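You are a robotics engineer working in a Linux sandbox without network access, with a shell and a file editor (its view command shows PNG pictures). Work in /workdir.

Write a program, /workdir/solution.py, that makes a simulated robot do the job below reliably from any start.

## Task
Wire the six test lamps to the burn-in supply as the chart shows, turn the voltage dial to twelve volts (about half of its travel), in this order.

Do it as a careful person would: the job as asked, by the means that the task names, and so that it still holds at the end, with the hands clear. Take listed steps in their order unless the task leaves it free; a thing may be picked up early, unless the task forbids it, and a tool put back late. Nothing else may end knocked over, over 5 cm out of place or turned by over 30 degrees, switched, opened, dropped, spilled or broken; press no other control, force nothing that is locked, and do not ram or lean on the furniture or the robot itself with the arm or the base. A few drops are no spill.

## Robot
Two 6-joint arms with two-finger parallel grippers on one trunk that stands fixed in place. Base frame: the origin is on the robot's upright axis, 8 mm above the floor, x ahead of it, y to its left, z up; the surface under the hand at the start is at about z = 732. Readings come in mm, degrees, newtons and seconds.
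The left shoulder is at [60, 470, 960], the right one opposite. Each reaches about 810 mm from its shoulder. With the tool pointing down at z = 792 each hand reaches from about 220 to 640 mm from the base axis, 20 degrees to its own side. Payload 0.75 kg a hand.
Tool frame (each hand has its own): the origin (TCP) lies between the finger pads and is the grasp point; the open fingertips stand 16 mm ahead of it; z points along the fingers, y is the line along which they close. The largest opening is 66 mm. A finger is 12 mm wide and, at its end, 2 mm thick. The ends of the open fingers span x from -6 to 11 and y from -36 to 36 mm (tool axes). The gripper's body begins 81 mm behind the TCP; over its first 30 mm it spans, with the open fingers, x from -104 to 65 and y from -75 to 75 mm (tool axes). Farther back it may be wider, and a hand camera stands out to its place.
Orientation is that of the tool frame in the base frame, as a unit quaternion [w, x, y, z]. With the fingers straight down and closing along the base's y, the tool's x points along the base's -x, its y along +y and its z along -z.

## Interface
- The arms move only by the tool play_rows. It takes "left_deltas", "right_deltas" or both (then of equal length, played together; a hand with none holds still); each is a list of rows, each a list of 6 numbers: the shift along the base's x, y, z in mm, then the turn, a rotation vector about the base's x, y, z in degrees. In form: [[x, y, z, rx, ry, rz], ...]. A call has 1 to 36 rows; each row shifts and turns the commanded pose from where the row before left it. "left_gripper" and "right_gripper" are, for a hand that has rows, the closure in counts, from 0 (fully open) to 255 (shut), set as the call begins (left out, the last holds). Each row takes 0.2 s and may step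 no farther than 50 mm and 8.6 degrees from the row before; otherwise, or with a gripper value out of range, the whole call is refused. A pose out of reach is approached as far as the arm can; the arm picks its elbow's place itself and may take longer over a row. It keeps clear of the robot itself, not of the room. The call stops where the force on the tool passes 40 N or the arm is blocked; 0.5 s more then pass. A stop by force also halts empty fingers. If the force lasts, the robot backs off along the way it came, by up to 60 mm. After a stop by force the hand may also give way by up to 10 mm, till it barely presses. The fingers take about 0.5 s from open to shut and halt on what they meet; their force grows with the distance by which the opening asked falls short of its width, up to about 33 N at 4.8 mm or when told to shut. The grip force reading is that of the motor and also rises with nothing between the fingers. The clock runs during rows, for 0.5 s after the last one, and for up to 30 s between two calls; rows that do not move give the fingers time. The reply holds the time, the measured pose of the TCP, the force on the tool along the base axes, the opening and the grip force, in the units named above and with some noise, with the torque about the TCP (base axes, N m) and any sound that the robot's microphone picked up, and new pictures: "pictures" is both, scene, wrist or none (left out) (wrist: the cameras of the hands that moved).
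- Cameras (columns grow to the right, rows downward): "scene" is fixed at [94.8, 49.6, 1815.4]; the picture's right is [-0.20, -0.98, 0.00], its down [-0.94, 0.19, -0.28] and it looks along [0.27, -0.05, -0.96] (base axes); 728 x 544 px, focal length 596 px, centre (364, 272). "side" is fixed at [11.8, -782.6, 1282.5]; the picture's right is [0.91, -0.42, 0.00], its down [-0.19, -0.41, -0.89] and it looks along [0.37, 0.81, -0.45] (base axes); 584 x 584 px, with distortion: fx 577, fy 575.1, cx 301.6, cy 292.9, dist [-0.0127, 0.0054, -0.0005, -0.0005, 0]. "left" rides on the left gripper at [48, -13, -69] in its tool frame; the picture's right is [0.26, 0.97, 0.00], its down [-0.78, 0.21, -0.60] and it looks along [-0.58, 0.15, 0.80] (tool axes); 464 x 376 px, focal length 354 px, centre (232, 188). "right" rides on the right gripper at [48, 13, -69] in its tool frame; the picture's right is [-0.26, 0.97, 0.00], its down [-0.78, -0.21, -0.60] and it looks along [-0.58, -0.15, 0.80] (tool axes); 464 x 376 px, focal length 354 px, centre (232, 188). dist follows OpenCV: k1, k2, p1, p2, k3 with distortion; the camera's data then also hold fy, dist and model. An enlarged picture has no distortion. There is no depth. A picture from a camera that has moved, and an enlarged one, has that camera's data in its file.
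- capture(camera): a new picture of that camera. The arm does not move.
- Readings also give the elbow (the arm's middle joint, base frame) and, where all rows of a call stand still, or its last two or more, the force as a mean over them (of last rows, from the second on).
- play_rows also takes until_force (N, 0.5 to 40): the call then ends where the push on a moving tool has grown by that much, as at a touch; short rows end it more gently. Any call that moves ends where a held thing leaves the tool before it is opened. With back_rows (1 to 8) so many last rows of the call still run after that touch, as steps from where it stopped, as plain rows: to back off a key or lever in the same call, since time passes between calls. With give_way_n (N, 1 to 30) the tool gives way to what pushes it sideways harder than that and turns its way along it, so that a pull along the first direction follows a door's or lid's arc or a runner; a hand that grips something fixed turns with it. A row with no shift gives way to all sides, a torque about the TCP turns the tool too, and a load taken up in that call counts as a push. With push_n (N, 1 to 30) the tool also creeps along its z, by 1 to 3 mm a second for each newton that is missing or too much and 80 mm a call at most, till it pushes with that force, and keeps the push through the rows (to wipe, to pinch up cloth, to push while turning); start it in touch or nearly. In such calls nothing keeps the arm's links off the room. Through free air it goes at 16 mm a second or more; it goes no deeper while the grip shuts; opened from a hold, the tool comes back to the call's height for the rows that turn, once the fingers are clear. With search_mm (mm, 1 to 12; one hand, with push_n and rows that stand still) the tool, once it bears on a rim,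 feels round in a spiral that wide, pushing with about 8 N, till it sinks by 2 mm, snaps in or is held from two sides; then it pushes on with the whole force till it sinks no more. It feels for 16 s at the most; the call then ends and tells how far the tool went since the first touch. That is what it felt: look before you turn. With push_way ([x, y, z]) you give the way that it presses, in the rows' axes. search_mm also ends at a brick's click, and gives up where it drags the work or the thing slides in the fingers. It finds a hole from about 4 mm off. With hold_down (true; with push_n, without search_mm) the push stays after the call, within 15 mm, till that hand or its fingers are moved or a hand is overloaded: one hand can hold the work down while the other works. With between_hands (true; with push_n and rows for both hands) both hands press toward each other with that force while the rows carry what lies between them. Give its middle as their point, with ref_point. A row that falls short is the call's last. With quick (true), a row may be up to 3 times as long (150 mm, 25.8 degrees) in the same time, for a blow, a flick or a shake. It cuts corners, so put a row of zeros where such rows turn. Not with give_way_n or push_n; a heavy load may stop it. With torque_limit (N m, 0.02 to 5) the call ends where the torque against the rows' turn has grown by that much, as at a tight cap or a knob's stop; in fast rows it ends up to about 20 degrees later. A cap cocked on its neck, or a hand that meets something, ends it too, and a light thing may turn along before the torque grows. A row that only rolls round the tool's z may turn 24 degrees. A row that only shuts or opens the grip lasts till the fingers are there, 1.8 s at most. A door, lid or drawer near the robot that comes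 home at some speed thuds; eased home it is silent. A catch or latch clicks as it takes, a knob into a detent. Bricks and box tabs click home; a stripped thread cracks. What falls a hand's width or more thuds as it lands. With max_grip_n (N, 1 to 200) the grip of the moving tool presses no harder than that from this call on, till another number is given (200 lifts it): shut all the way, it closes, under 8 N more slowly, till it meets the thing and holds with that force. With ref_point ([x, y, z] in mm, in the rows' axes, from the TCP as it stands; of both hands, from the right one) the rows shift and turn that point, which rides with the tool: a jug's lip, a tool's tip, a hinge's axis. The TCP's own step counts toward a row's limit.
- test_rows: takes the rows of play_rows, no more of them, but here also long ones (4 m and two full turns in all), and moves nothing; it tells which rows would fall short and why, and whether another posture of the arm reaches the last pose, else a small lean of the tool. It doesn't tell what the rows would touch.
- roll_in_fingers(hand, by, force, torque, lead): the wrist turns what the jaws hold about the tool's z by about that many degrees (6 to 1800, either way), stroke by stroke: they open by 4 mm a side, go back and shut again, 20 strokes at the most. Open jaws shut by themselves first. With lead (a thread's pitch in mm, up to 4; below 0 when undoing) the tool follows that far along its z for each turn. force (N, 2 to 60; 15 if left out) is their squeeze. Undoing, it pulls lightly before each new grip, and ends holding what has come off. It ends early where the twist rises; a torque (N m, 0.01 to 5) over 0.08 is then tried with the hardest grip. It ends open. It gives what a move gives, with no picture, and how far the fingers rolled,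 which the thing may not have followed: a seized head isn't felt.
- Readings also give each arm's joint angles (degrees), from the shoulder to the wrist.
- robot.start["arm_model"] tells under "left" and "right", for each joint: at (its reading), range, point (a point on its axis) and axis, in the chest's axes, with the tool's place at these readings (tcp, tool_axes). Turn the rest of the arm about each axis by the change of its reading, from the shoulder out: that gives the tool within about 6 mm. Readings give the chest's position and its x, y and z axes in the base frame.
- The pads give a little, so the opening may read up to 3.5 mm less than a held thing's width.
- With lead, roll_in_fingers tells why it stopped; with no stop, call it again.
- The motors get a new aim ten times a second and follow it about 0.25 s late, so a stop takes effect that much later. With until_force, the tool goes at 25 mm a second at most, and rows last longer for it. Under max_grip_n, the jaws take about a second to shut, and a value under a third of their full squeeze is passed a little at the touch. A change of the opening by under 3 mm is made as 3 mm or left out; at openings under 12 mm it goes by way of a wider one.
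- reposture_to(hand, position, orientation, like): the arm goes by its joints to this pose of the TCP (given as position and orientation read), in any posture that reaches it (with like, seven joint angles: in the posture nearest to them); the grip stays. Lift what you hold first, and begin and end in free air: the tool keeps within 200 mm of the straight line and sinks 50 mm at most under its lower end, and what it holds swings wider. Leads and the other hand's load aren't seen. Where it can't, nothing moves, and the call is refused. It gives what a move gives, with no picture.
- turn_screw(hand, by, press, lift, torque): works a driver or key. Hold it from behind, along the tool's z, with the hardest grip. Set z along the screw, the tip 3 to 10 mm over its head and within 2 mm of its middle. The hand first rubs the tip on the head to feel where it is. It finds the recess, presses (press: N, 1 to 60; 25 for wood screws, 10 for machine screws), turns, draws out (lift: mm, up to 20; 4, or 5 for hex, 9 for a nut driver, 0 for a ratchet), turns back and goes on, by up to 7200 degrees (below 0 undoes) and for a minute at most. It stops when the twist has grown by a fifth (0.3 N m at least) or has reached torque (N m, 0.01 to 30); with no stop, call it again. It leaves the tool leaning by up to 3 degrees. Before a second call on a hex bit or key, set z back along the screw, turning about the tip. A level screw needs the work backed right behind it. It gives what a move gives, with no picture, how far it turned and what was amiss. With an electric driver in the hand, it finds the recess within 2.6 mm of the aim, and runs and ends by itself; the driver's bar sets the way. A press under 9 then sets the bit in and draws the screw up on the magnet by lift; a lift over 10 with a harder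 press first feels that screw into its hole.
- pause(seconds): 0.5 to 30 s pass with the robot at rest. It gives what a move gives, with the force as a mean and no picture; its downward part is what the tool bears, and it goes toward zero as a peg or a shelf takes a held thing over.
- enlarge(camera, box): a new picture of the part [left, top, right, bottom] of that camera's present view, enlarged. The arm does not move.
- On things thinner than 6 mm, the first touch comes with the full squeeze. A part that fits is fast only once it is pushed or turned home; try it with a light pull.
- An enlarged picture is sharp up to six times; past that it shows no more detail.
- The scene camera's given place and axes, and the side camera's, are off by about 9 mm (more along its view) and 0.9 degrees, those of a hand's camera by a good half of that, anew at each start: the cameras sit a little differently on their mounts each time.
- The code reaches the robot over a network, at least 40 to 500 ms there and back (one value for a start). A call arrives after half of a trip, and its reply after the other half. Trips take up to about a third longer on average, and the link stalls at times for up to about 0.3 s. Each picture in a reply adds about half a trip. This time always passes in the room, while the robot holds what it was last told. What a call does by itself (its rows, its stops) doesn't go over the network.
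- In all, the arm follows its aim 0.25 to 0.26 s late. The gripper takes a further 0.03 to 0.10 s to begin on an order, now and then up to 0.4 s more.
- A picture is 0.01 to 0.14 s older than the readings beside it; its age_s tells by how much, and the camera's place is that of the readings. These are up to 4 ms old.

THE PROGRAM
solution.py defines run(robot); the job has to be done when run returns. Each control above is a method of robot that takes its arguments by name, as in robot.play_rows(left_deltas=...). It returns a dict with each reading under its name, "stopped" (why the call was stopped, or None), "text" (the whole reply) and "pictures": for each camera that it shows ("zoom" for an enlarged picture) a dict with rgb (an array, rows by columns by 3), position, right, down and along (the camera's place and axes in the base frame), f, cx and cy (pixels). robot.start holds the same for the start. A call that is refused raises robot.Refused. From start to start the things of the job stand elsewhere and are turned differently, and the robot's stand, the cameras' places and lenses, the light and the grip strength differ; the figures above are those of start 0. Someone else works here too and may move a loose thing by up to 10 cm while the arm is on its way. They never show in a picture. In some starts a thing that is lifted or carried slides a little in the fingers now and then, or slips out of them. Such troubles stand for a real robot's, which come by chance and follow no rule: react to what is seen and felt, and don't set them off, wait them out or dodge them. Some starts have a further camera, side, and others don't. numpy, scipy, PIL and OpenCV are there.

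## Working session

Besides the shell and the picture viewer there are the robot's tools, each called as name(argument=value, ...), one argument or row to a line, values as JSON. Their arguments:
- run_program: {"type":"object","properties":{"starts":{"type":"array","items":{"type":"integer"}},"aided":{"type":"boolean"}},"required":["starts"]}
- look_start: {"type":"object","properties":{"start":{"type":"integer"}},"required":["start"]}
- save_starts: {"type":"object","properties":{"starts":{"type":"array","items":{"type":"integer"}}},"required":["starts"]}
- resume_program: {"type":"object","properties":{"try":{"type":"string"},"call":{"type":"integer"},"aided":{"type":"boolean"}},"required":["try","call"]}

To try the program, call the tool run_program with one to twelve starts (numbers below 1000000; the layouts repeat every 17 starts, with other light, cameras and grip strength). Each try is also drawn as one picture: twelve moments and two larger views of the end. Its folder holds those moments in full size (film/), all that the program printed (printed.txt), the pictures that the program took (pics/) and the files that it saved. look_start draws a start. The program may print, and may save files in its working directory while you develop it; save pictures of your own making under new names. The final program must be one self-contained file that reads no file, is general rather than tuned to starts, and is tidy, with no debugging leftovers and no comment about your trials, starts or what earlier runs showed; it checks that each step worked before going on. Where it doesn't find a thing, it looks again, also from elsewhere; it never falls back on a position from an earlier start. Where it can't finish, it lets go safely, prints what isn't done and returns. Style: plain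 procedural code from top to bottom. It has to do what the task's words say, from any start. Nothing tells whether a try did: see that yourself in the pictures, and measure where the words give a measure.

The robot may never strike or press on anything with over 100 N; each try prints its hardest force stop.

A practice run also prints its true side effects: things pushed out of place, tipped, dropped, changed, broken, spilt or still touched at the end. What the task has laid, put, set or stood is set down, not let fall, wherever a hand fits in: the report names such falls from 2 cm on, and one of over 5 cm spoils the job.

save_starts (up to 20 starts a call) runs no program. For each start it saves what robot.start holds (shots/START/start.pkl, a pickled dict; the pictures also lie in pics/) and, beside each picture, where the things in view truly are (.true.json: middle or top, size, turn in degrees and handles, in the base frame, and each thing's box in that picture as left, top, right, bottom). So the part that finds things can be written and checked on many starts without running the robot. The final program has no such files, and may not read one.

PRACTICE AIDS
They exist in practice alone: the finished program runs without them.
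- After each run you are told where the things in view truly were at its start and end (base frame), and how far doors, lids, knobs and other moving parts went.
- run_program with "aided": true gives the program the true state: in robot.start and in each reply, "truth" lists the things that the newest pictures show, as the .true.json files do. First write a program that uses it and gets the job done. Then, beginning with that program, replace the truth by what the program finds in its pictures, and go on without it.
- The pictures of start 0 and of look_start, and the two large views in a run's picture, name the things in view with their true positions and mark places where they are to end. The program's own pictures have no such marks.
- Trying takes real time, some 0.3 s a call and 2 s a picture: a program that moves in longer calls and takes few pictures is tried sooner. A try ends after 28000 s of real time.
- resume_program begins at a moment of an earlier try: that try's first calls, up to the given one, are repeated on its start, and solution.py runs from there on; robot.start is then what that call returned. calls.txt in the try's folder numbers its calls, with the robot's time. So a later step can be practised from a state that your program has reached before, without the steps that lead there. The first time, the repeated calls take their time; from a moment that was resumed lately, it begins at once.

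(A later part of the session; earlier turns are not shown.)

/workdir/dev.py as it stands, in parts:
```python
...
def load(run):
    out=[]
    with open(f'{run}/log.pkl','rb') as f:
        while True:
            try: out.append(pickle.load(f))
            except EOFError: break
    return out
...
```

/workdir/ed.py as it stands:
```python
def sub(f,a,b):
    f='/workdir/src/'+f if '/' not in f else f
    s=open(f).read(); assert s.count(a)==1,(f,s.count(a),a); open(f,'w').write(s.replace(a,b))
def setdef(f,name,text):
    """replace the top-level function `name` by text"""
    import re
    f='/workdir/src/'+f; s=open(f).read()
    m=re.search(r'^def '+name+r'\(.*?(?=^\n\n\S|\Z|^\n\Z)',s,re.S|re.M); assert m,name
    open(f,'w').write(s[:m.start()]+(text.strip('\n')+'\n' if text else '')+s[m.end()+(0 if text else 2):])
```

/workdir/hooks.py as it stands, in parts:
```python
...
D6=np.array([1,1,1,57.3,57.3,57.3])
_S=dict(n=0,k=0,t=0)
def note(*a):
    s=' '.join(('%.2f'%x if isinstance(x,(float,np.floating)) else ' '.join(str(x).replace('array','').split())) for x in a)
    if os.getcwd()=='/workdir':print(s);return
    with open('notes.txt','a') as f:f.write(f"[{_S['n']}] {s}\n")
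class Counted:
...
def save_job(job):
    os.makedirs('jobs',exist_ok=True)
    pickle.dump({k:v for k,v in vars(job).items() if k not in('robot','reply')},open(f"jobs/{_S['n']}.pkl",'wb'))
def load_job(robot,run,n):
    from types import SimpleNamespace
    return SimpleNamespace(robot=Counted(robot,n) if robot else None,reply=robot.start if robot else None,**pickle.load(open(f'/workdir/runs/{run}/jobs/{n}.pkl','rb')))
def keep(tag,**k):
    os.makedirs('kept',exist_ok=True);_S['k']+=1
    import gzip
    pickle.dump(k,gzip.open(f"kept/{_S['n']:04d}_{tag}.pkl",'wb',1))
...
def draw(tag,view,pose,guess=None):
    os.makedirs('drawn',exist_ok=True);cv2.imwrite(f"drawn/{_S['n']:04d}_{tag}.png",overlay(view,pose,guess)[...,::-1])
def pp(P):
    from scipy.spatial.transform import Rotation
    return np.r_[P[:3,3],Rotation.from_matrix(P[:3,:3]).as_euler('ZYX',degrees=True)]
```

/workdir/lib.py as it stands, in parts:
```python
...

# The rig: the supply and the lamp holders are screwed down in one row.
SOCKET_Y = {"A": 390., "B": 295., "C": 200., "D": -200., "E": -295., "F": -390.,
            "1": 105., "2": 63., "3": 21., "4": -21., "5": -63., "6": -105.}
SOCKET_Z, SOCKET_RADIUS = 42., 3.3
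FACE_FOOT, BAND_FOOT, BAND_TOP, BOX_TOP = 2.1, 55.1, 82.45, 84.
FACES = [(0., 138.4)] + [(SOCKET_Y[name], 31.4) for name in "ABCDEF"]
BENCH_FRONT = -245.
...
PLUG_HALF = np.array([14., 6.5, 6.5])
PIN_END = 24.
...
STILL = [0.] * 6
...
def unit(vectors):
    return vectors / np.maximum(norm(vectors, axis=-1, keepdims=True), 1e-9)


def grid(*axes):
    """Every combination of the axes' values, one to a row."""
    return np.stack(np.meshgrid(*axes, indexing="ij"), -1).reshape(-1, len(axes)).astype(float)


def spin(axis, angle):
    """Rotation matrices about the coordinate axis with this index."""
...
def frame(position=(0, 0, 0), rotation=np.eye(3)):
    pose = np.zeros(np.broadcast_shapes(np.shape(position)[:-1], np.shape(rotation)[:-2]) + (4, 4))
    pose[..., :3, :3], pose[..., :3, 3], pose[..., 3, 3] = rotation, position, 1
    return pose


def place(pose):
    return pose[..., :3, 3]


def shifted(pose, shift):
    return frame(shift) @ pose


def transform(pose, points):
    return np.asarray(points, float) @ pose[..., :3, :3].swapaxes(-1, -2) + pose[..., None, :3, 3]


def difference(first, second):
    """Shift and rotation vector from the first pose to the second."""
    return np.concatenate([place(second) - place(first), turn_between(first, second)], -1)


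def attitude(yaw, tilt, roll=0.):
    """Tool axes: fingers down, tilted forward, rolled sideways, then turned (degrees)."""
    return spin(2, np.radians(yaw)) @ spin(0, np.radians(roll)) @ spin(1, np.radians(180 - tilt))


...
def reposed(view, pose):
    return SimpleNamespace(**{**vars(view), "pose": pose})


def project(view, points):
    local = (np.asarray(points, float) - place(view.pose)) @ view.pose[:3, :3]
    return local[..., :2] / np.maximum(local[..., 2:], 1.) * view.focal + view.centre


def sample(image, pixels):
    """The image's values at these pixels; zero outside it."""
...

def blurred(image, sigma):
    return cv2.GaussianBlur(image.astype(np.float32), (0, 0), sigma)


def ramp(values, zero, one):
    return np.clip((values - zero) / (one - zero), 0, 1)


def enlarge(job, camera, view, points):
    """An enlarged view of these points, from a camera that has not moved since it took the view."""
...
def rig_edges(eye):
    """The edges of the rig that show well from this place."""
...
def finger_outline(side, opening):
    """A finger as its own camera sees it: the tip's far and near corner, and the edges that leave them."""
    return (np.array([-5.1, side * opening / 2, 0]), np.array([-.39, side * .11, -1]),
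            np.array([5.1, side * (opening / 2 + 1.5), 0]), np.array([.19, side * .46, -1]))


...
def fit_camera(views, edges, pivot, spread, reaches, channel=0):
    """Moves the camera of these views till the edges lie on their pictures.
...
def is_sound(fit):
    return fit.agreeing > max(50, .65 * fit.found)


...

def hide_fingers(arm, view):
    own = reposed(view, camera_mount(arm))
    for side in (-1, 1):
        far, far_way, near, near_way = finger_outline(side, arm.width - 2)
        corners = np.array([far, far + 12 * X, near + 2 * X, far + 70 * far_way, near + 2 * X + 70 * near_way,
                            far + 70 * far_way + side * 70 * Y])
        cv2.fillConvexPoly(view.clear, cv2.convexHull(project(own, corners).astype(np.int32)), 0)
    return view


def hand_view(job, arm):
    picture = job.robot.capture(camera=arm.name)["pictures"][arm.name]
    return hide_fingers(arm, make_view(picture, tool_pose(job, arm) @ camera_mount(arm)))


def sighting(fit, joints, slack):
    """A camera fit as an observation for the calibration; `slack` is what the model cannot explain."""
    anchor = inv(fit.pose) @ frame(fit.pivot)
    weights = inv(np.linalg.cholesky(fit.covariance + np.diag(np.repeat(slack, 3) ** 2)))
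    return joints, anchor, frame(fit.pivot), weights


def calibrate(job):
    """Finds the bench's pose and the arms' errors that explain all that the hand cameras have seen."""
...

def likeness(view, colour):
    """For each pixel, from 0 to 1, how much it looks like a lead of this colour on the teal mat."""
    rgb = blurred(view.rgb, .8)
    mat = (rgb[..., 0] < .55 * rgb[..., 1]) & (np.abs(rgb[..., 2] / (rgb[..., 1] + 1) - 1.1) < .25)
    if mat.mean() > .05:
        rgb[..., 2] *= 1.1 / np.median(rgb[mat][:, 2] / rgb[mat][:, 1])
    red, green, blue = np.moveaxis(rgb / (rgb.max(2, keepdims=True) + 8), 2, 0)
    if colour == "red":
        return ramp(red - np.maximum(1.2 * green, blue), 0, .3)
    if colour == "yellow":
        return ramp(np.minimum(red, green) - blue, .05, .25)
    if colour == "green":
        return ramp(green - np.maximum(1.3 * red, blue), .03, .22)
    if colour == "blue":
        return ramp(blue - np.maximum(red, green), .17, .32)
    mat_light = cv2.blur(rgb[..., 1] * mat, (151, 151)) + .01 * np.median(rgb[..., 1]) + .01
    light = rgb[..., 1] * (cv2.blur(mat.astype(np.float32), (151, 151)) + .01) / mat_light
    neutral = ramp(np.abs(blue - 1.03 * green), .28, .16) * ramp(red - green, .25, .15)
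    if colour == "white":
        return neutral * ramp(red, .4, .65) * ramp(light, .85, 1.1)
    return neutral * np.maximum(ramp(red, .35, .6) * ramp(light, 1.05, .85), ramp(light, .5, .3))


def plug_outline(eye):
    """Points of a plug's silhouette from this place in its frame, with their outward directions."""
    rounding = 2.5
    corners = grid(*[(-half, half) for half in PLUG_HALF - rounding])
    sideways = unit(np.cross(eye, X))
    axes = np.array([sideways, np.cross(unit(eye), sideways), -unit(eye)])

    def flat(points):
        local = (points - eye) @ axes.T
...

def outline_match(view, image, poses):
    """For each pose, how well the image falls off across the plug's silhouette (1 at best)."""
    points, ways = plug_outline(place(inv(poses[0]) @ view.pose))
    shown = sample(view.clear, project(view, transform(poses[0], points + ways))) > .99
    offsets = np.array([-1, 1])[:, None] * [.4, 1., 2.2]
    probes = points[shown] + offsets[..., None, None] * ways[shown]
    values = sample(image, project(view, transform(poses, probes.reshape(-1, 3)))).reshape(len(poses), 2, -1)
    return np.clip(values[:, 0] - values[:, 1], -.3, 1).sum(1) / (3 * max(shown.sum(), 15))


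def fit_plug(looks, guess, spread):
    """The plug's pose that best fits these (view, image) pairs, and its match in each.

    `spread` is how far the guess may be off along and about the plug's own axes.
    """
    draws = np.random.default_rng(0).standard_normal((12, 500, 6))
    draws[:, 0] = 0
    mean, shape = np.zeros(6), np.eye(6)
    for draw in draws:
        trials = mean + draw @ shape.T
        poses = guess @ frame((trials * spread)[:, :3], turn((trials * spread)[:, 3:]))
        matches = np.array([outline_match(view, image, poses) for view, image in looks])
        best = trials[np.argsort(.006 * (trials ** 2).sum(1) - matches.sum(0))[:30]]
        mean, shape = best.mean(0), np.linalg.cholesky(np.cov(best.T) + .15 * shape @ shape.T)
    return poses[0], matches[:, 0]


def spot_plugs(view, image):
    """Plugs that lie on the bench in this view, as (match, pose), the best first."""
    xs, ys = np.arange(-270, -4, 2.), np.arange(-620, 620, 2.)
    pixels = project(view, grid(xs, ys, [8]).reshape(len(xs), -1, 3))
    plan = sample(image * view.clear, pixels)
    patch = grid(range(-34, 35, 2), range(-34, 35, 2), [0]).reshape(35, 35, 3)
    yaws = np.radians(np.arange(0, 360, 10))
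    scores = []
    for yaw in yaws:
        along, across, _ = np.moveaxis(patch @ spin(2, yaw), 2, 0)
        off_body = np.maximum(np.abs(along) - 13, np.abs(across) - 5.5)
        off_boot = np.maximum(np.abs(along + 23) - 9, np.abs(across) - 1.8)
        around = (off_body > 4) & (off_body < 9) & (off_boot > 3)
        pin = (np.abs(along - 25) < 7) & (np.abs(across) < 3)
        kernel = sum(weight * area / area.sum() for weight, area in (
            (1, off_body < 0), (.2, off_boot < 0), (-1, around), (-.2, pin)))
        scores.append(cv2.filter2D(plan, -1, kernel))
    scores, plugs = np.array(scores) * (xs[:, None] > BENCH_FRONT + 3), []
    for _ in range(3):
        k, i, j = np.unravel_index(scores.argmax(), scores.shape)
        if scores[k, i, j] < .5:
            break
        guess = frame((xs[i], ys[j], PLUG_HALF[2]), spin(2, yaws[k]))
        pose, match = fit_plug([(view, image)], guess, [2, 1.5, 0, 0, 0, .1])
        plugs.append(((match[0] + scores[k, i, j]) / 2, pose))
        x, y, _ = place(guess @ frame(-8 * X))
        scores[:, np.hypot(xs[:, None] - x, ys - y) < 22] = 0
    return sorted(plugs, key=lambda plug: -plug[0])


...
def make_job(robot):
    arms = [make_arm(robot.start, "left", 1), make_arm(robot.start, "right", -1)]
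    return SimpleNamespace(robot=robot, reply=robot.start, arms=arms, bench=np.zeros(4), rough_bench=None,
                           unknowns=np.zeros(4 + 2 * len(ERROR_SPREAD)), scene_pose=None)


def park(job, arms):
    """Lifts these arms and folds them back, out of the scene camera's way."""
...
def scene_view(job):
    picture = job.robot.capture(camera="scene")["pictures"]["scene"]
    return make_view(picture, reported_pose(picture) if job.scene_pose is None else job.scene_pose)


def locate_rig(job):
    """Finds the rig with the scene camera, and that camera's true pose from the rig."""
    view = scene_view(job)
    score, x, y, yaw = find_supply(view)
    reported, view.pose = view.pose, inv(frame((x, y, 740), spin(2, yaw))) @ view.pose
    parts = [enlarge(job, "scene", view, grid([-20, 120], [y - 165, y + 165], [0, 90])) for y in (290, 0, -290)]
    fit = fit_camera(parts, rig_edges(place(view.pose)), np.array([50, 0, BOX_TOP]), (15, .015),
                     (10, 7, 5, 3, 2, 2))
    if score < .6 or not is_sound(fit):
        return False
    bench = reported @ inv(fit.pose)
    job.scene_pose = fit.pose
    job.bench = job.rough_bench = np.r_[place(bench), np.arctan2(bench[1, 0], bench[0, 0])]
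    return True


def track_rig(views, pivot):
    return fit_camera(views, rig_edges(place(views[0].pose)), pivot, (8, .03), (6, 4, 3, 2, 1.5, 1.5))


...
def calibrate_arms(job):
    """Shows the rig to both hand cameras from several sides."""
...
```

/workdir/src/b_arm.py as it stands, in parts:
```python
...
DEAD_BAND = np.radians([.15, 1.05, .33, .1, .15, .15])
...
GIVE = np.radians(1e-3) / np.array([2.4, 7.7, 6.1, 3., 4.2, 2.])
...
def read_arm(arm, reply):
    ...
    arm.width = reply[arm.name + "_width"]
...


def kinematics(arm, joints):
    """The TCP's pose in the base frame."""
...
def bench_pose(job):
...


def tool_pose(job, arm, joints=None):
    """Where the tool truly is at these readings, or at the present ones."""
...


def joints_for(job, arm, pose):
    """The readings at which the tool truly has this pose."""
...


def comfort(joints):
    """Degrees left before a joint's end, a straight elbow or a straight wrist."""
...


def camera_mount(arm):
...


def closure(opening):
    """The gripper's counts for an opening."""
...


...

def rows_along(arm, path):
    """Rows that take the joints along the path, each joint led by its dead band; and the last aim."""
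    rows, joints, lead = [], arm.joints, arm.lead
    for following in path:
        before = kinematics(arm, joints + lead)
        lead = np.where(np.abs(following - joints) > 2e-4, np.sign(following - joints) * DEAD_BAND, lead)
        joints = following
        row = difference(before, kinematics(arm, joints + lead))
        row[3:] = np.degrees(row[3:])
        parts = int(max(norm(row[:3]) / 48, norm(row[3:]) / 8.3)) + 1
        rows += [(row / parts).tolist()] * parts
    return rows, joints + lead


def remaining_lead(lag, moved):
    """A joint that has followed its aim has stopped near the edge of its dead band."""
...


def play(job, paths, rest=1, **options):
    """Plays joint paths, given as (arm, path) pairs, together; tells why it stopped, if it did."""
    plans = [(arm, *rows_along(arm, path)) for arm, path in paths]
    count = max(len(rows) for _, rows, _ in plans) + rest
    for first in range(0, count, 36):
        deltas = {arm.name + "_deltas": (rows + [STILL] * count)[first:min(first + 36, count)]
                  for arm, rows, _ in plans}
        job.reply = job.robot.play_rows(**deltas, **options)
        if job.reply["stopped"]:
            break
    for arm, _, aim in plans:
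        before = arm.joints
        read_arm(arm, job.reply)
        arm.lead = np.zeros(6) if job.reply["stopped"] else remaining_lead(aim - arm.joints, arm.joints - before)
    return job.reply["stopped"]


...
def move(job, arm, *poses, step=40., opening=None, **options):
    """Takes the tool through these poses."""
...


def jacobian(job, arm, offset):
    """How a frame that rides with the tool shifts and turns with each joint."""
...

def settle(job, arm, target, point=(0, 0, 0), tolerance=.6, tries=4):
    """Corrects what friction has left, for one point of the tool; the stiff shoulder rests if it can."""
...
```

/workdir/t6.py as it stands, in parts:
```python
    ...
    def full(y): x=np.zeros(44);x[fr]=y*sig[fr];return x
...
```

View /workdir/v/a.png

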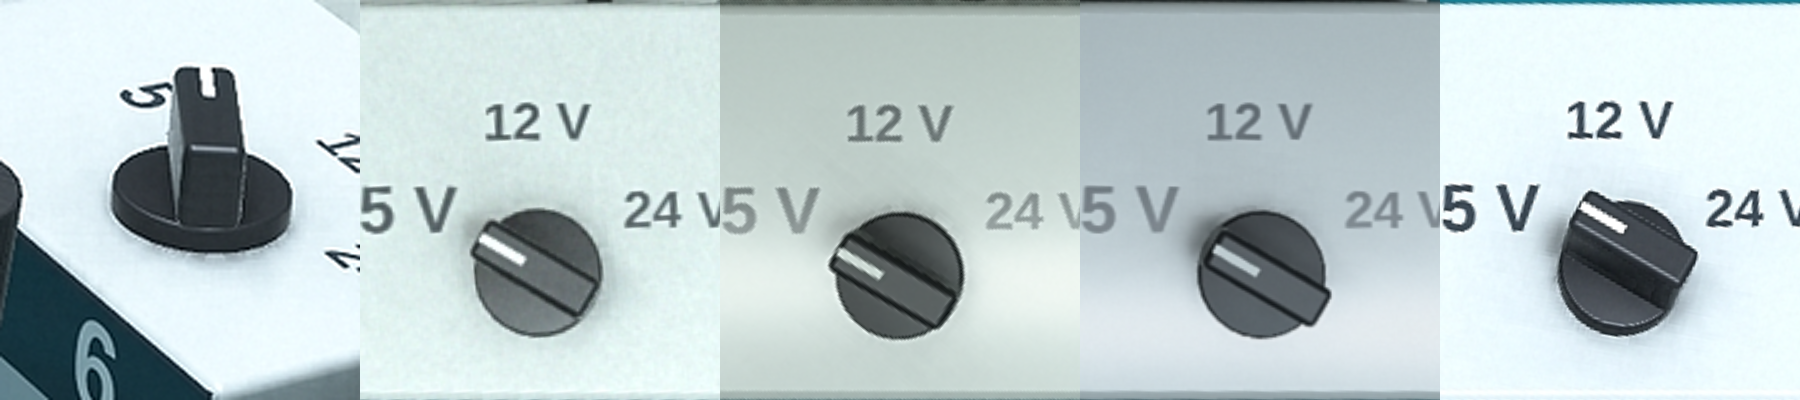

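```bash
cd /workdir && python - <<'E'
from ed import *
sub('a_base.py','''# The rig:''','''# The wiring chart: each lead's colour, with its lamp holder and its socket on the supply.
CHART = {"red": "A2", "yellow": "B4", "blue": "C1", "white": "D3", "green": "E6", "black": "F5"}

# The rig:''')
sub('a_base.py','''def attitude(''','''def heading(pose):
    return np.arctan2(pose[..., 1, 0], pose[..., 0, 0])


def attitude(''')
sub('a_base.py','''def blurred(''','''def hide(view, points):
    """Marks what a convex thing with these corners covers."""
    cv2.fillConvexPoly(view.clear, cv2.convexHull(project(view, points).astype(np.int32)), 0)


def blurred(''')
setdef('c_rig.py','hide_fingers','''
def hide_fingers(arm, view):
    """Marks an arm's fingers in a view of its own camera."""
    for side in (-1, 1):
        far, far_way, near, near_way = finger_outline(side, arm.width - 1.5)
        hide(reposed(view, camera_mount(arm)), [far, far + 12 * X, far + 70 * far_way, near + 2 * X + 70 * near_way,
                                                far + 70 * far_way + side * 70 * Y])
    return view
''')
sub('e_start.py','np.arctan2(bench[1, 0], bench[0, 0])','heading(bench)')
sub('e_start.py','scene_pose=None)','scene_pose=None,\n                           wired={}, loose={}, cover={}, setbacks={name: 0 for name in SOCKET_Y})')
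sub('b_arm.py','''def play(''','''def send(job, rows, **options):
    """Plays rows, given by the arms' names, and takes the readings; tells why it stopped, if it did."""
    job.reply = job.robot.play_rows(**{name + "_deltas": deltas for name, deltas in rows.items()}, **options)
    for arm in job.arms:
        read_arm(arm, job.reply)
    return job.reply["stopped"]


def play(''')
setdef('b_arm.py','play','''
def play(job, paths, rest=2, **options):
    """Plays joint paths, given as (arm, path) pairs, together; tells why it stopped, if it did."""
    plans = [(arm, arm.joints, *rows_along(arm, path)) for arm, path in paths]
    count = max(len(rows) for _, _, rows, _ in plans) + rest
    for first in range(0, count, 36):
        part = {arm.name: (rows + [STILL] * count)[first:min(first + 36, count)] for arm, _, rows, _ in plans}
        stopped = send(job, part, **options)
        if stopped:
            break
    for arm, before, _, aim in plans:
        arm.lead = np.zeros(6) if stopped else remaining_lead(aim - arm.joints, arm.joints - before)
    return stopped


def nudge(job, arm, change):
    """Shifts the joints' aim whether or not they can follow; tells why it stopped, if it did."""
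    aim = arm.joints + arm.lead
    stopped = send(job, {arm.name: rows_between(arm, aim, aim + change, 2) + [STILL] * 2})
    arm.lead = np.zeros(6) if stopped else aim + change - arm.joints
    return stopped


def set_opening(job, arm, opening):
    send(job, {arm.name: [STILL] * 4}, **{arm.name + "_gripper": closure(opening)})
''')
setdef('b_arm.py','rows_along','''
def rows_between(arm, first, second, least=1):
    row = difference(kinematics(arm, first), kinematics(arm, second))
    row[3:] = np.degrees(row[3:])
    parts = max(least, int(max(norm(row[:3]) / 48, norm(row[3:]) / 8.3)) + 1)
    return [(row / parts).tolist()] * parts


def rows_along(arm, path):
    """Rows that take the joints along the path, each joint led by its dead band; and the last aim."""
    rows, joints, lead = [], arm.joints, arm.lead
    for following in path:
        aim = joints + lead
        change = following - joints
        turning = (np.abs(change) > 4e-4) & (np.sign(change) * lead < DEAD_BAND - .002)
        joints, lead = following, np.where(turning, np.sign(change) * DEAD_BAND, lead)
        rows += rows_between(arm, aim, joints + lead)
    return rows, joints + lead
''')
sub('d_plug.py','''def plug_outline(''','''def tone(view, colour):
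    """An image in which a plug of this colour stands higher than the mat, the rig and the room."""
    return np.log(blurred(view.rgb, .8) + 25) @ np.float32(TONES[colour])


def plug_outline(''')
sub('d_plug.py','''def likeness(''','''TONES = {"red": (3, -3, 0), "yellow": (2, 2, -4), "green": (0, 5, -5), "blue": (0, -5, 5),
         "white": (3, 0, 0), "black": (0, -2.5, 0)}


def likeness(''')
setdef('d_plug.py','outline_match','''
def outline_match(view, image, poses):
    """For each pose, how well the image falls off across the plug's silhouette (1 at best)."""
    points, ways = plug_outline(place(inv(poses[0]) @ view.pose))
    shown = sample(view.clear, project(view, transform(poses[0], points + ways))) > .99
    offsets = np.array([-1, 1])[:, None] * [.3, .8, 2.]
    probes = points[shown] + offsets[..., None, None] * ways[shown]
    local = transform(inv(view.pose) @ poses, probes.reshape(-1, 3))
    values = sample(image, local[..., :2] * (view.focal / local[..., 2:]) + view.centre)
    values = values.reshape(len(poses), 2, -1)
    channels = np.atleast_3d(image).shape[2]
    return np.tanh(values[:, 0] - values[:, 1]).clip(-.3).sum(1) / (3 * channels * max(shown.sum(), 12))
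''')
setdef('d_plug.py','spot_plugs','''
def plug_template(yaw):
    """Weights for a plan at 2 mm a pixel that favour a plug with this heading."""
    along, across, _ = (grid(range(-34, 35, 2), range(-34, 35, 2), [0]) @ spin(2, yaw)).T.reshape(3, 35, 35)
    off_body = np.maximum(np.abs(along) - 13, np.abs(across) - 5.5)
    off_boot = np.maximum(np.abs(along + 23) - 9, np.abs(across) - 1.8)
    around = (off_body > 4) & (off_body < 9) & (off_boot > 3)
    pin = (np.abs(along - 25) < 7) & (np.abs(across) < 3)
    return sum(weight * area / area.sum()
               for weight, area in ((1, off_body < 0), (.2, off_boot < 0), (-1, around), (-.2, pin)))


def spot_plugs(view, image):
    """Plugs that lie on the bench, as (match, pose), from a view and its likeness to their colour."""
    xs, ys = np.arange(-310, 60, 2.), np.arange(-680, 680, 2.)
    plan = sample(image * view.clear, project(view, grid(xs, ys, [8]).reshape(len(xs), -1, 3)))
    plan[xs > -3] = 0
    solid = cv2.blur(plan, (5, 5)) - cv2.blur(plan, (25, 25))
    solid *= (xs[:, None] > BENCH_FRONT + 3) & (np.abs(ys) < 615)
    yaws = np.radians(np.arange(0, 360, 10))
    templates, plugs = [plug_template(yaw) for yaw in yaws], []
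    for _ in range(6):
        row, column = np.unravel_index(solid.argmax(), solid.shape)
        if solid[row, column] < .5:
            break
        window = plan[row - 30:row + 31, column - 30:column + 31]
        scores = np.array([cv2.filter2D(window, -1, template)[20:41, 20:41] for template in templates])
        k, i, j = np.unravel_index(scores.argmax(), scores.shape)
        x, y = xs[row + i - 10], ys[column + j - 10]
        solid[row - 8:row + 9, column - 8:column + 9] = 0
        if scores[k, i, j] > .5:
            solid[np.hypot(xs[:, None] - x, ys - y) < 20] = 0
            guess = frame((x, y, PLUG_HALF[2]), spin(2, yaws[k]))
            pose, match = fit_plug([(view, 2 * image)], guess, [2, 1.5, 0, 0, 0, .1], rounds=5)
            plugs.append(((match[0] + scores[k, i, j]) / 2, pose))
    return plugs
''')
sub('d_plug.py','guess, spread):','guess, spread, rounds=12):')
sub('d_plug.py','(12, 500, 6)','(rounds, 500, 6)')
E
cat > src/f_plan.py <<'E'

# ---------------------------------------------------------------- planning

PICK_OPENING = 23.
STANDOFF = 26.


def finger_points(side, opening):
    return np.array([(x, side * (opening / 2 + y), -up) for up in (0, 10, 20, 32, 48, 66)
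                     for x in (-5.1 - .39 * up, 5.1 + .33 * up) for y in (.1 * up, 1.5 + .42 * up)])


def hand_points(opening):
    """Points on the hand's surface: fingers, rail, housing, bracket, camera and wrist."""
    return np.vstack([finger_points(-1, opening), finger_points(1, opening),
                      grid([-28, -3, 22], np.linspace(-76, 76, 7), [-89, -113]),
                      grid([-42, 15], [-30, 0, 30], [-113, -152]), grid([-117, -90, -63], [-24, 0, 24], [-111, -155]),
                      grid([27, 63], [-35, 0, 35], [-86, -109]), grid([-30, 30], [-35, 35], [-216])])


def box_distance(points, low, high):
    beyond = np.maximum(low - points, points - high)
    return norm(np.maximum(beyond, 0), axis=-1) + np.minimum(beyond.max(-1), 0)


def clearance(job, poses, opening=PICK_OPENING):
    """For each pose of the tool, the room between the hand and the rig, the wired plugs or the robot's stand."""
    local = hand_points(opening)
    points = transform(poses, local)
    holders = np.array([middle for middle, _ in FACES[1:]])
    at_holder = points - holders[np.abs(points[..., 1:2] - holders).argmin(-1)][..., None] * Y
    lamp_radius = np.interp(points[..., 2], [100, 132], [15, 26])
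    gaps = [box_distance(points, [0, -140, -50], [100, 140, BOX_TOP]),
            box_distance(at_holder, [0, -33, -50], [66, 33, BOX_TOP]),
            np.maximum(np.hypot(points[..., 0] - 33, at_holder[..., 1]) - lamp_radius, points[..., 2] - 138) - 2,
            box_distance(transform(bench_pose(job), points), [-300, -600, 0], [190, 600, 840]),
            np.where(local[:, 2] < -60, points[..., 2] - 10, 100)]
    gaps += [box_distance(points, [-45, SOCKET_Y[name] - 7, 35], [0, SOCKET_Y[name] + 7, 49]) for name in job.wired]
    return np.min(gaps, 0).min(-1)


def strain(job, arm, poses, opening=PICK_OPENING):
    """A cost for each pose of the tool: nought if it is easy, infinite if it is out of reach or collides."""
    ease = comfort(joints_for(job, arm, poses))
    room = np.zeros(ease.shape)
    room[ease > 0] = clearance(job, poses[ease > 0], opening)
    return np.where(room > 2, 10 * ramp(ease, 18, 0) ** 2 + 8 * ramp(room, 9, 2), np.inf)


def socket_pose(name, gap, roll=0.):
    """A plug's pose with its pin this far before a socket."""
    return frame((-PIN_END - gap, SOCKET_Y[name], SOCKET_Z), spin(0, np.radians(roll)))


def grip_pose(tilt, back, rise=0.):
    """The tool in a plug's frame, with the fingers crossing its axis this far behind its middle."""
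    angle = np.radians(tilt)
    depth = 5.3 - rise - 5.1 * np.abs(np.sin(angle))
    return frame(np.stack([depth * np.tan(angle) - back, 0 * depth, -depth], -1), attitude(0, tilt))


def raised(pose):
    """The tool's pose for travelling, above the leads and away from the rig."""
    return frame(np.maximum(np.minimum(place(pose), [-95, 999, 999]), [-999, -999, 72]), pose[..., :3, :3])


def covered(job, points, colours):
    """How much of the leads of these colours the last survey showed at these points."""
    plan = np.max([job.cover[colour] for colour in colours], 0)
    return sample(plan, points[..., 1::-1] - [PLAN_Y[0], PLAN_X[0]])


def insertion_costs(job, arm, name, grips):
    """For each grip, the cost of its easiest way into a socket, and the roll about the pin for it."""
    rolls = arm.side * np.array([0, -8, -16, -24, -32, 10, 20])
    costs = .25 * np.abs(rolls)
    for gap in (-11, STANDOFF):
        costs = costs + strain(job, arm, socket_pose(name, gap, rolls) @ grips[..., None, :, :])
    return costs.min(-1), rolls[costs.argmin(-1)]


def grasp_options(job, arm, colour, plug, backs):
    """Ways for an arm to take a lying plug, each with its grip, the tool's pose and a cost."""
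    tilts, backs = grid(range(10, 50, 5), backs).T
    rolls = np.array([0, -7, 7, -14, 14, -21, 21, -28, 28, -35, 35])[:, None]
    others = [other for other in CHART if other != colour]
    beside = grid(range(-6, 7, 2), [-13, -11, -9, 9, 11, 13], [-3]) + place(grip_pose(tilts, backs))[:, None] * X
    across = grid(range(-8, 9, 2), [-3, 0, 3], [7]) - backs[:, None, None] * X
    hemmed = ramp(covered(job, transform(plug, beside), others).mean(1), .01, .06)
    crossed = ramp(covered(job, transform(plug, across), others).mean(1), .02, .2)
    grips = grip_pose(tilts, backs, 3.6 * hemmed)
    tools = plug @ frame(rotation=spin(0, np.radians(rolls))) @ grips
    costs = strain(job, arm, tools) + strain(job, arm, raised(tools)) + .4 * np.abs(rolls)
    costs += .15 * np.abs(tilts - 18) + .8 * np.abs(backs - 5) + hemmed * (4 + .3 * tilts) + 40 * crossed
    best = costs.argmin(0)
    return SimpleNamespace(grips=grips, rolls=rolls[best, 0], costs=costs.min(0))


def plan_wiring(job, colour, plug, name):
    """The best way to take a lying plug straight to a socket; its cost is infinite if there is none."""
    plans = []
    for arm in job.arms:
        options = grasp_options(job, arm, colour, plug, [5, 8, 1])
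        costs = options.costs + insertion_costs(job, arm, name, options.grips)[0]
        best = costs.argmin()
        plans.append(SimpleNamespace(cost=costs[best], arm=arm, colour=colour, plug=plug, socket=name, spot=None,
                                     grip=options.grips[best], roll=options.rolls[best]))
    return min(plans, key=lambda plan: plan.cost)


def plan_relay(job, colour, plug, name):
    """The best way to lay a plug on a free spot from where it can be wired."""
    x, y, yaw = grid([-115, -135, -155, -175], range(-420, 421, 30), [-60, -30, 0, 30, 60]).T
    spots = frame(np.c_[x, y, np.full(len(x), PLUG_HALF[2])], spin(2, np.radians(yaw)))
    costs = .03 * np.abs(y - SOCKET_Y[name]) + .03 * np.abs(y - plug[1, 3]) + .05 * np.abs(yaw)
    costs += 120 * covered(job, transform(spots, grid(range(-20, 25, 3), range(-12, 13, 3), [0])), CHART).mean(1)
    for other in (other for plugs in job.loose.values() for other in plugs):
        costs += 30 * ramp(norm(place(spots) - place(other), axis=1), 90, 30)
    for end in set(CHART[colour]) & set(job.wired):
        costs[np.hypot(x, y - SOCKET_Y[end]) > 400] = np.inf
    grips = grip_pose(np.arange(15, 45, 5), 5)
    costs += np.min([strain(job, arm, spots[:, None] @ grips[np.isfinite(wiring)]).min(1, initial=np.inf)
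                     + wiring.min() for arm in job.arms for wiring in insertion_costs(job, arm, name, grips)[:1]], 0)
    plans = []
    for arm in job.arms:
        options = grasp_options(job, arm, colour, plug, [5, 9, -2, -8])
        for best in np.argsort(options.costs)[:4]:
            totals = options.costs[best] + costs + strain(job, arm, spots @ options.grips[best])
            plans.append(SimpleNamespace(cost=totals.min() + 30, arm=arm, colour=colour, plug=plug, socket=name,
                                         spot=spots[totals.argmin()], grip=options.grips[best],
                                         roll=options.rolls[best]))
    return min(plans, key=lambda plan: plan.cost)


def plan_next(job):
    """The next thing to do with a loose plug, or None; plugs that wiring would hem in come first."""
    ranked = []
    for colour, plugs in job.loose.items():
        names = sorted(set(CHART[colour]) - set(job.wired), key=SOCKET_Y.get)
        if len(plugs) < len(names) and plugs and plugs[0][1, 0] > 0:
            names = names[1:]
        for plug, name in zip(sorted(plugs, key=lambda pose: pose[1, 3]), names):
            plan = plan_wiring(job, colour, plug, name)
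            if plan.cost > 40:
                plan = min(plan, plan_relay(job, colour, plug, name), key=lambda option: option.cost)
            hemmed_in = sum(ramp(abs(other[1, 3] - SOCKET_Y[name]), 150, 70) * ramp(other[0, 3], -150, -70)
                            for others in job.loose.values() for other in others if other is not plug)
            ranked.append((.3 * plan.cost + 40 * hemmed_in - .1 * plug[0, 3] + 8 * job.setbacks[name], plan))
    note('ranks', *[f"{p.colour}{p.socket}{'' if p.spot is None else '*'}:{p.cost:.0f}/{r:.0f}" for r, p in ranked])  #DEV
    rank, plan = min(ranked, key=lambda entry: entry[0], default=(np.inf, None))
    return plan if np.isfinite(rank) else None


def plan_look(job, arm, target, bearing, elevation, distance, avoid=None):
    """A pose from which the arm's camera sees a point between its open fingers, about as asked, or None."""
    yaws, tilts, aims, distances = grid(bearing + np.arange(-45, 46, 10), range(0, 51, 10), [-12, 8, 28],
                                        distance * np.array([1, 1.2, 1.45, 1.75, 2.1, 2.5])).T
    axes, eye = attitude(yaws, tilts), place(camera_mount(arm))
    sights = (axes @ unit(-aims[:, None] * X - eye)[..., None])[..., 0]
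    poses = frame(target - distances[:, None] * sights - axes @ eye, axes)
    costs = (((np.degrees(np.arctan2(sights[:, 1], sights[:, 0])) - bearing) / 7) ** 2
             + ((np.degrees(np.arcsin(-sights[:, 2])) - elevation) / 4) ** 2 + 8 * distances / distance)
    usable = np.flatnonzero((poses[:, 2, 3] > 60) & (comfort(joints_for(job, arm, poses)) > 0))
    usable = usable[np.argsort(costs[usable])[:400]]
    costs = costs[usable] + strain(job, arm, poses[usable], 66)
    for pose in poses[usable[np.argsort(costs)[:np.isfinite(costs).sum()]]]:
        if avoid is None or norm(transform(pose, hand_points(66))[:, None] - avoid, axis=2).min() > 55:
            return pose
    return None

E
cat > src/g_skill.py <<'E'

# ---------------------------------------------------------------- looking over the bench

PLAN_X, PLAN_Y = np.arange(-260., 0), np.arange(-620., 620)


def hide_wired(job, view):
    for name in job.wired:
        hide(view, transform(socket_pose(name, -10), grid([-26, 14], [-9, 9], [-9, 9])))
    return view


def survey(job, views):
    """Notes where the loose plugs lie and what the leads cover; tells how many plugs were not found."""
    points = grid(PLAN_X, PLAN_Y, [4]).reshape(len(PLAN_X), -1, 3)
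    pixels = [project(hide_wired(job, view), points) for view in views]
    missing = 0
    for colour, ends in CHART.items():
        images = [likeness(view, colour) for view in views]
        job.cover[colour] = np.max([sample(image * view.clear, at) for view, image, at in zip(views, images, pixels)], 0)
        wanted = len(set(ends) - set(job.wired))
        found = [plug for view, image in zip(views, images) if wanted for plug in spot_plugs(view, image)]
        plugs = job.loose[colour] = []
        for match, pose in sorted(found, key=lambda plug: -plug[0]):
            if match > .58 and len(plugs) < wanted and all(norm(place(pose) - place(other)) > 22 for other in plugs):
                plugs.append(pose)
                if match < .78: note('weak', colour, match, pp(pose)[:4])  #DEV
        missing += wanted - len(plugs)
    return missing


def scene_tiles(job):
    view = scene_view(job)
    return [enlarge(job, "scene", view, grid([-275, 10], [y - 190, y + 190], [0])) for y in (330, 0, -330)]


# ---------------------------------------------------------------- handling plugs

def refine_calibration(job, arm, views, pivot):
    """Learns from the rig in these views of a hand camera, and corrects their pose."""
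    fit = track_rig([hide_wired(job, view) for view in views], pivot)
    note('  rig', arm.name, fit.agreeing, fit.found, fit.pivot - pivot, np.sqrt(np.diag(fit.covariance))[:3])  #DEV
    if is_sound(fit):
        arm.sightings.append(sighting(fit, arm.joints, (.4, .002)))
        calibrate(job)
        for view in views:
            view.pose = tool_pose(job, arm) @ camera_mount(arm)


def lying_look(view, colour):
    return view, np.dstack([2 * likeness(view, colour), tone(view, colour)])


def holds_plug(arm):
    return 10.5 < arm.width < 14


def retreat(job, arm):
    """Lets go and lifts the hand away."""
    nudge(job, arm, -arm.lead)
    set_opening(job, arm, max(PICK_OPENING, arm.width + 6))
    pose = tool_pose(job, arm) @ frame(-25 * Z)
    move(job, arm, pose, raised(pose), step=20)


def pick(job, plan):
    """Looks at the plug from two sides, grips it and lifts it; gives its pose in the tool's frame, or None."""
    arm, colour = plan.arm, plan.colour
    yaw = np.degrees(heading(plan.plug))
    bearing = min((-40 * arm.side, 0, 40 * arm.side), key=lambda way: abs(np.cos(np.radians(way - yaw))) + abs(way) / 300)
    lookout = plan_look(job, arm, place(plan.plug), bearing, 50, 165)
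    if lookout is None or move(job, arm, shifted(lookout, 50 * Z), lookout, opening=66):
        return None
    view = hand_view(job, arm)
    refine_calibration(job, arm, [view], place(plan.plug))
    looks = [lying_look(view, colour)]
    plug, match = fit_plug(looks, plan.plug, [4, 4, 0, 0, 0, .1])
    note('  side', match * 100, pp(inv(plan.plug) @ plug)); draw('side', view, plug, plan.plug)  #DEV
    if match[0] < .3:
        return None

    grasp = frame(rotation=spin(0, np.radians(plan.roll))) @ plan.grip
    above = plug @ grasp @ frame(-32 * Z)
    if move(job, arm, raised(above), above, opening=PICK_OPENING + 6):
        return None
    looks.append(lying_look(hand_view(job, arm), colour))
    keep('pick', looks=[v for v, _ in looks], plug=plug, scene=plan.plug, colour=colour)  #DEV
    plug, match = fit_plug(looks, plug, [3, 3, 2.5, .1, .1, .1])
    note('  both', match * 100, pp(inv(plan.plug) @ plug)); draw('pre', looks[1][0], plug, plan.plug)  #DEV
    if match.min() < .25:
        return None

    if plug[2, 2] > np.cos(.09):
        plug = frame(place(plug), spin(2, heading(plug)))
    target = plug @ grasp
    lowest = transform(target, grid([-5.1, 5.1], [-PICK_OPENING / 2 - 1, PICK_OPENING / 2 + 1], [0]))[:, 2].min()
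    target = shifted(target, max(0, min(plug[2, 3] - PLUG_HALF[2], 2) - 1 - lowest) * Z)
    if move(job, arm, target @ frame(-17 * Z), opening=PICK_OPENING) or move(job, arm, target @ frame(-6 * Z), step=6):
        return None
    move(job, arm, target)
    settle(job, arm, target, tolerance=1.3, tries=2)
    note('  at', difference(target, tool_pose(job, arm)) * D6, arm.width)  #DEV
    set_opening(job, arm, 0)
    held = inv(tool_pose(job, arm)) @ plug
    pitch = np.arctan2(-held[2, 0], held[0, 0])
    clear = shifted(tool_pose(job, arm), 22 * Z - 14 * plug[:3, 0])
    note('  width', arm.width)  #DEV
    if not holds_plug(arm) or move(job, arm, clear, raised(clear), step=20) or not holds_plug(arm):
        return None
    return frame(place(held) * [1, 0, 1], spin(1, pitch))


def lay_down(job, arm, held, spot):
    """Sets the held plug on the bench and lets go."""
    target = spot @ inv(held)
    if not move(job, arm, raised(tool_pose(job, arm)), raised(target), shifted(target, 15 * Z), step=25):
        move(job, arm, shifted(target, Z), step=6)
    retreat(job, arm)


def measure_held(job, arm, helper, colour, name, held):
    """The held plug's pose in the tool's frame as the socket sees it, or None.

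    The hand's own camera tells how far to the side of the socket the fingers are; the helper's
    camera tells the plug's height, depth and pitch.
    """
    socket = np.array([0, SOCKET_Y[name], SOCKET_Z])
    tool = tool_pose(job, arm)
    own = hide_wired(job, hand_view(job, arm))
    hide(own, transform(tool @ held, grid([-24, 16], [-7, 7], [-7, 7.5])))
    own_fit = fit_camera([own], rig_edges(place(own.pose)), socket, (1.5, .006), (4, 3, 2, 1.5, 1))
    sight = unit(socket - place(own.pose))
    miss = own_fit.pivot - socket
    seen_tool = shifted(tool, (miss[1] - miss[0] * sight[1] / sight[0]) * Y)

    wide = hand_view(job, helper)
    close = hide_fingers(helper, enlarge(job, helper.name, wide, socket + grid([-78, 6], [-12, 12], [-18, 20])))
    for view in (wide, close):
        hide_wired(job, view)
        for side in (-1, 1):
            hide(view, transform(seen_tool, finger_points(side, arm.width) * [1.15, 1, 1] + Z))
    plug_view = reposed(close, None)
    plug_view.clear = close.clear.copy()
    for view in (wide, close):
        hide(view, transform(tool, grid([-45, 63], [-78, 78], [-70, -160])))
        hide(view, transform(tool @ held, grid([-24, 25], [-7, 7], [-7, 7])))
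    fit = fit_camera([wide, close], rig_edges(place(wide.pose)), socket, (3, .012), (5, 3, 2, 1.5, 1))
    plug_view.pose = fit.pose
    plug, match = fit_plug([(plug_view, tone(close, colour))], seen_tool @ held, [3, 0, 2.5, 0, .12, 0])
    keep('held', own=own, wide=wide, close=plug_view, tool=tool, seen=seen_tool, held=held, colour=colour, name=name, plug=plug)  #DEV
    note('  own', own_fit.agreeing, own_fit.found, miss, 'obs', fit.agreeing, fit.found, fit.pivot - socket, 'plug', match * 100, pp(inv(tool @ held) @ plug))  #DEV
    draw('obs', plug_view, plug, tool @ held); draw('own', reposed(own, own_fit.pose), plug)  #DEV
    return inv(tool) @ plug if is_sound(fit) and match[0] > .2 else None


def push_home(job, arm, pin, mouth):
    """Brings the pin to the socket's mouth and pushes it in straight; tells whether it snapped home.

    The arm gives under load, so each joint's aim is led by its share of the push, and what the pin
    strays sideways is taken back. On the rim the pin feels round for the hole with a light push.
    """
    for gap in (19, 13, 8, 4, 1):
        if move(job, arm, shifted(mouth, -gap * X) @ inv(pin)):
            return False
    feel = [radius * np.array([0, np.cos(angle), np.sin(angle)])
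            for radius, count in ((0, 2), (1.2, 6), (2.2, 6)) for angle in np.arange(count) * 2 * np.pi / count]
    aim, advance, push, inside = mouth, 2.5, 0., False
    for _ in range(32):
        now = tool_pose(job, arm) @ pin
        note('    pin', difference(mouth, now) * D6, arm.force.round(), push, job.reply.get('heard') or '')  #DEV
        if "snap" in (job.reply.get("heard") or ""):
            return True
        if now[0, 3] > 3 and not inside:
            aim, inside = frame(place(now), mouth[:3, :3]), True
        more = min(1.8 * (2.5 - advance), (42 if inside else 6) - push)
        if advance < .6 and more < 1:
            if inside or not feel:
                return False
            aim = shifted(mouth, feel.pop(0))
        slopes = jacobian(job, arm, pin)
        step = np.r_[advance, .7 * difference(now, aim)[1:]]
        if nudge(job, arm, np.linalg.solve(slopes, step) + GIVE * slopes[0] * more) or not holds_plug(arm):
            return "snap" in (job.reply.get("heard") or "")
        advance = np.clip((tool_pose(job, arm) @ pin)[0, 3] - now[0, 3], -1, 2.5)
        push += more
    return False


def insert(job, plan, held):
    """Takes the held plug to its socket and seats it, with the other hand's camera watching."""
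    arm, name = plan.arm, plan.socket
    helper = next(other for other in job.arms if other is not arm)
    for _ in range(4):
        cost, roll = insertion_costs(job, arm, name, inv(held))
        waiting = shifted(socket_pose(name, STANDOFF, roll) @ inv(held), 3.5 * arm.side * Y)
        hand = transform(np.array([waiting, shifted(waiting, 36 * X)]), hand_points(PICK_OPENING)).reshape(-1, 3)
        lookout = plan_look(job, helper, place(socket_pose(name, 0)), 62 * arm.side, 24, 180, hand)
        note('  insert', cost, roll, None if lookout is None else place(lookout))  #DEV
        if lookout is None:
            break
        way = [waiting] if norm(place(waiting) - place(tool_pose(job, arm))) < 30 else [raised(waiting), waiting]
        if move(job, arm, *way, step=25) or move(job, helper, lookout, opening=66) or not holds_plug(arm):
            break
        measured = measure_held(job, arm, helper, plan.colour, name, held)
        if measured is None:
            break
        held, pin = measured, measured @ frame(PIN_END * X)
        seated = socket_pose(name, -10, roll) @ inv(held)
        if clearance(job, seated, 13) < 0 or comfort(joints_for(job, arm, seated)) < -5:
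            break
        if push_home(job, arm, pin, socket_pose(name, 0, roll) @ frame(PIN_END * X)):
            retreat(job, arm)
            job.wired[name] = plan.colour
            return True
        nudge(job, arm, -arm.lead)
        for gap in (-2, 8):
            move(job, arm, shifted(tool_pose(job, arm), min(-5, -gap - (tool_pose(job, arm) @ pin)[0, 3]) * X))
    park(job, [helper])
    if holds_plug(arm):
        lay_down(job, arm, held, frame((-130, tool_pose(job, arm)[1, 3], PLUG_HALF[2])))
    else:
        retreat(job, arm)
    return False


def wire_lamps(job):
    """Surveys the bench and moves one plug at a time, till all are in their sockets."""
    for _ in range(40):
        park(job, job.arms)
        save_job(job)  #DEV
        if len(job.wired) == len(SOCKET_Y):
            return True
        views = scene_tiles(job)
        missing = survey(job, views)
        note('survey', ''.join(job.wired), 'missing', missing); keep('tiles', views=views, wired=job.wired); mosaic(views, job)  #DEV
        plan = plan_next(job)
        if plan is None or sum(job.setbacks.values()) > 6:
            return False
        note('PLAN', plan.colour, plan.socket, plan.arm.name, pp(plan.plug)[:4], 'tilt', tilt_of(plan.grip), place(plan.grip), 'roll', plan.roll, None if plan.spot is None else pp(plan.spot)[:4])  #DEV
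        held = pick(job, plan)
        if held is None:
            retreat(job, plan.arm)
            job.setbacks[plan.socket] += 1
            note('FAILED pick')  #DEV
        elif plan.spot is not None:
            lay_down(job, plan.arm, held, plan.spot)
        elif not insert(job, plan, held):
            job.setbacks[plan.socket] += 1
            note('FAILED insert')  #DEV
    return False

E
cat > src/z_run.py <<'E'

def run(robot):
    robot = Counted(robot)  #DEV
    job = make_job(robot)
    park(job, job.arms)
    if locate_rig(job) and calibrate_arms(job):
        print(wire_lamps(job), job.wired)
E
cat >> hooks.py <<'E'
def tilt_of(g):return np.degrees(np.arctan2(g[0,2],-g[2,2]))
def mosaic(views,job,name=None):
    import lib
    G=lib.grid(np.arange(10,-270,-1.),np.arange(520,-520,-1.),[8]).reshape(280,-1,3);im=np.zeros(G.shape,np.uint8)
    for t in views:
        u=lib.project(t,G);m=lib.sample(np.ones_like(t.clear),u)>.99;im[m]=lib.sample(t.rgb,u)[m]
    for c,ps in job.loose.items():
        for p in ps:
            q=lib.transform(p,[[-16,9,0],[16,9,0],[26,0,0],[16,-9,0],[-16,-9,0]]);cv2.polylines(im,[np.c_[520-q[:,1],10-q[:,0]].round().astype(np.int32)],False,(255,0,255),1)
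    os.makedirs('drawn',exist_ok=True);cv2.imwrite(name or f"drawn/{_S['n']:04d}_plan.png",im[...,::-1])
E
python build.py; cat > t2.py <<'E'
from lib import *
job=load_job(None,'008_start0',26);job.wired={};job.loose={};job.cover={};job.setbacks={n:0 for n in SOCKET_Y}
T=pickle.load(open('tiles.pkl','rb'));J=pickle.load(open('jobs.pkl','rb'))
for (s,V),j in zip(T.items(),J):
    job.bench=j.bench;job.arms=j.arms;t=time.time();print(s,survey(job,V),time.time()-t);p=plan_next(job);print(p.colour,p.socket,p.arm.name,tilt_of(p.grip),p.roll,time.time()-t)
E
python t2.py
```

```text
0 0 1.5954375267028809
ranks red2:15/15 redA:6/11 yellow4:0/22 yellowB:5/89 blue1:27/21 blueC:14/9 whiteD:1/116 white3:14/20 greenE:3/77 green6:30/58 blackF:5/52 black5:16/43
blue C left 15.000000000000014 -14 2.0250489711761475
1 0 1.460569143295288
ranks red2:20/14 redA:2/36 yellow4:8/52 yellowB:1/130 blue1*:61/47 blueC:16/47 whiteD:0/132 white3:1/22 greenE:2/75 green6:45/96 blackF:2/32 black5:8/81
red 2 left 25.000000000000004 28 2.3108537197113037
2 0 1.22934889793396
ranks red2:13/20 redA:6/17 yellow4:13/29 yellowB:10/103 blue1:24/27 blueC:inf/inf whiteD:1/109 white3:17/19 greenE:6/82 green6:17/61 blackF:16/57 black5:10/39
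red A left 9.999999999999996 0 1.843125581741333
4 0 1.7076938152313232
ranks red2:18/23 redA:8/47 yellow4:7/30 yellowB:14/81 blue1:24/43 blueC:15/8 whiteD:5/85 white3:15/22 greenE:12/95 green6:8/62 blackF:4/78 black5:10/56
blue C left 25.000000000000004 -14 2.151604175567627
6 0 1.4702937602996826
ranks red2:6/18 redA:6/31 yellow4:15/37 yellowB:14/132 blue1:43/31 blueC:23/52 whiteD:17/125 white3:1/20 greenE:15/57 green6:18/54 blackF:7/26 black5:2/39
red 2 left 20.00000000000001 0 2.1446914672851562
13 0 1.3906159400939941
ranks red2:24/40 redA:4/17 yellow4:14/37 yellowB:2/101 blue1*:58/65 blueC:32/64 whiteD:0/121 white3:4/18 greenE:0/89 green6:26/39 blackF:4/46 black5:10/36
red A left 15.000000000000014 0 1.9168012142181396
```

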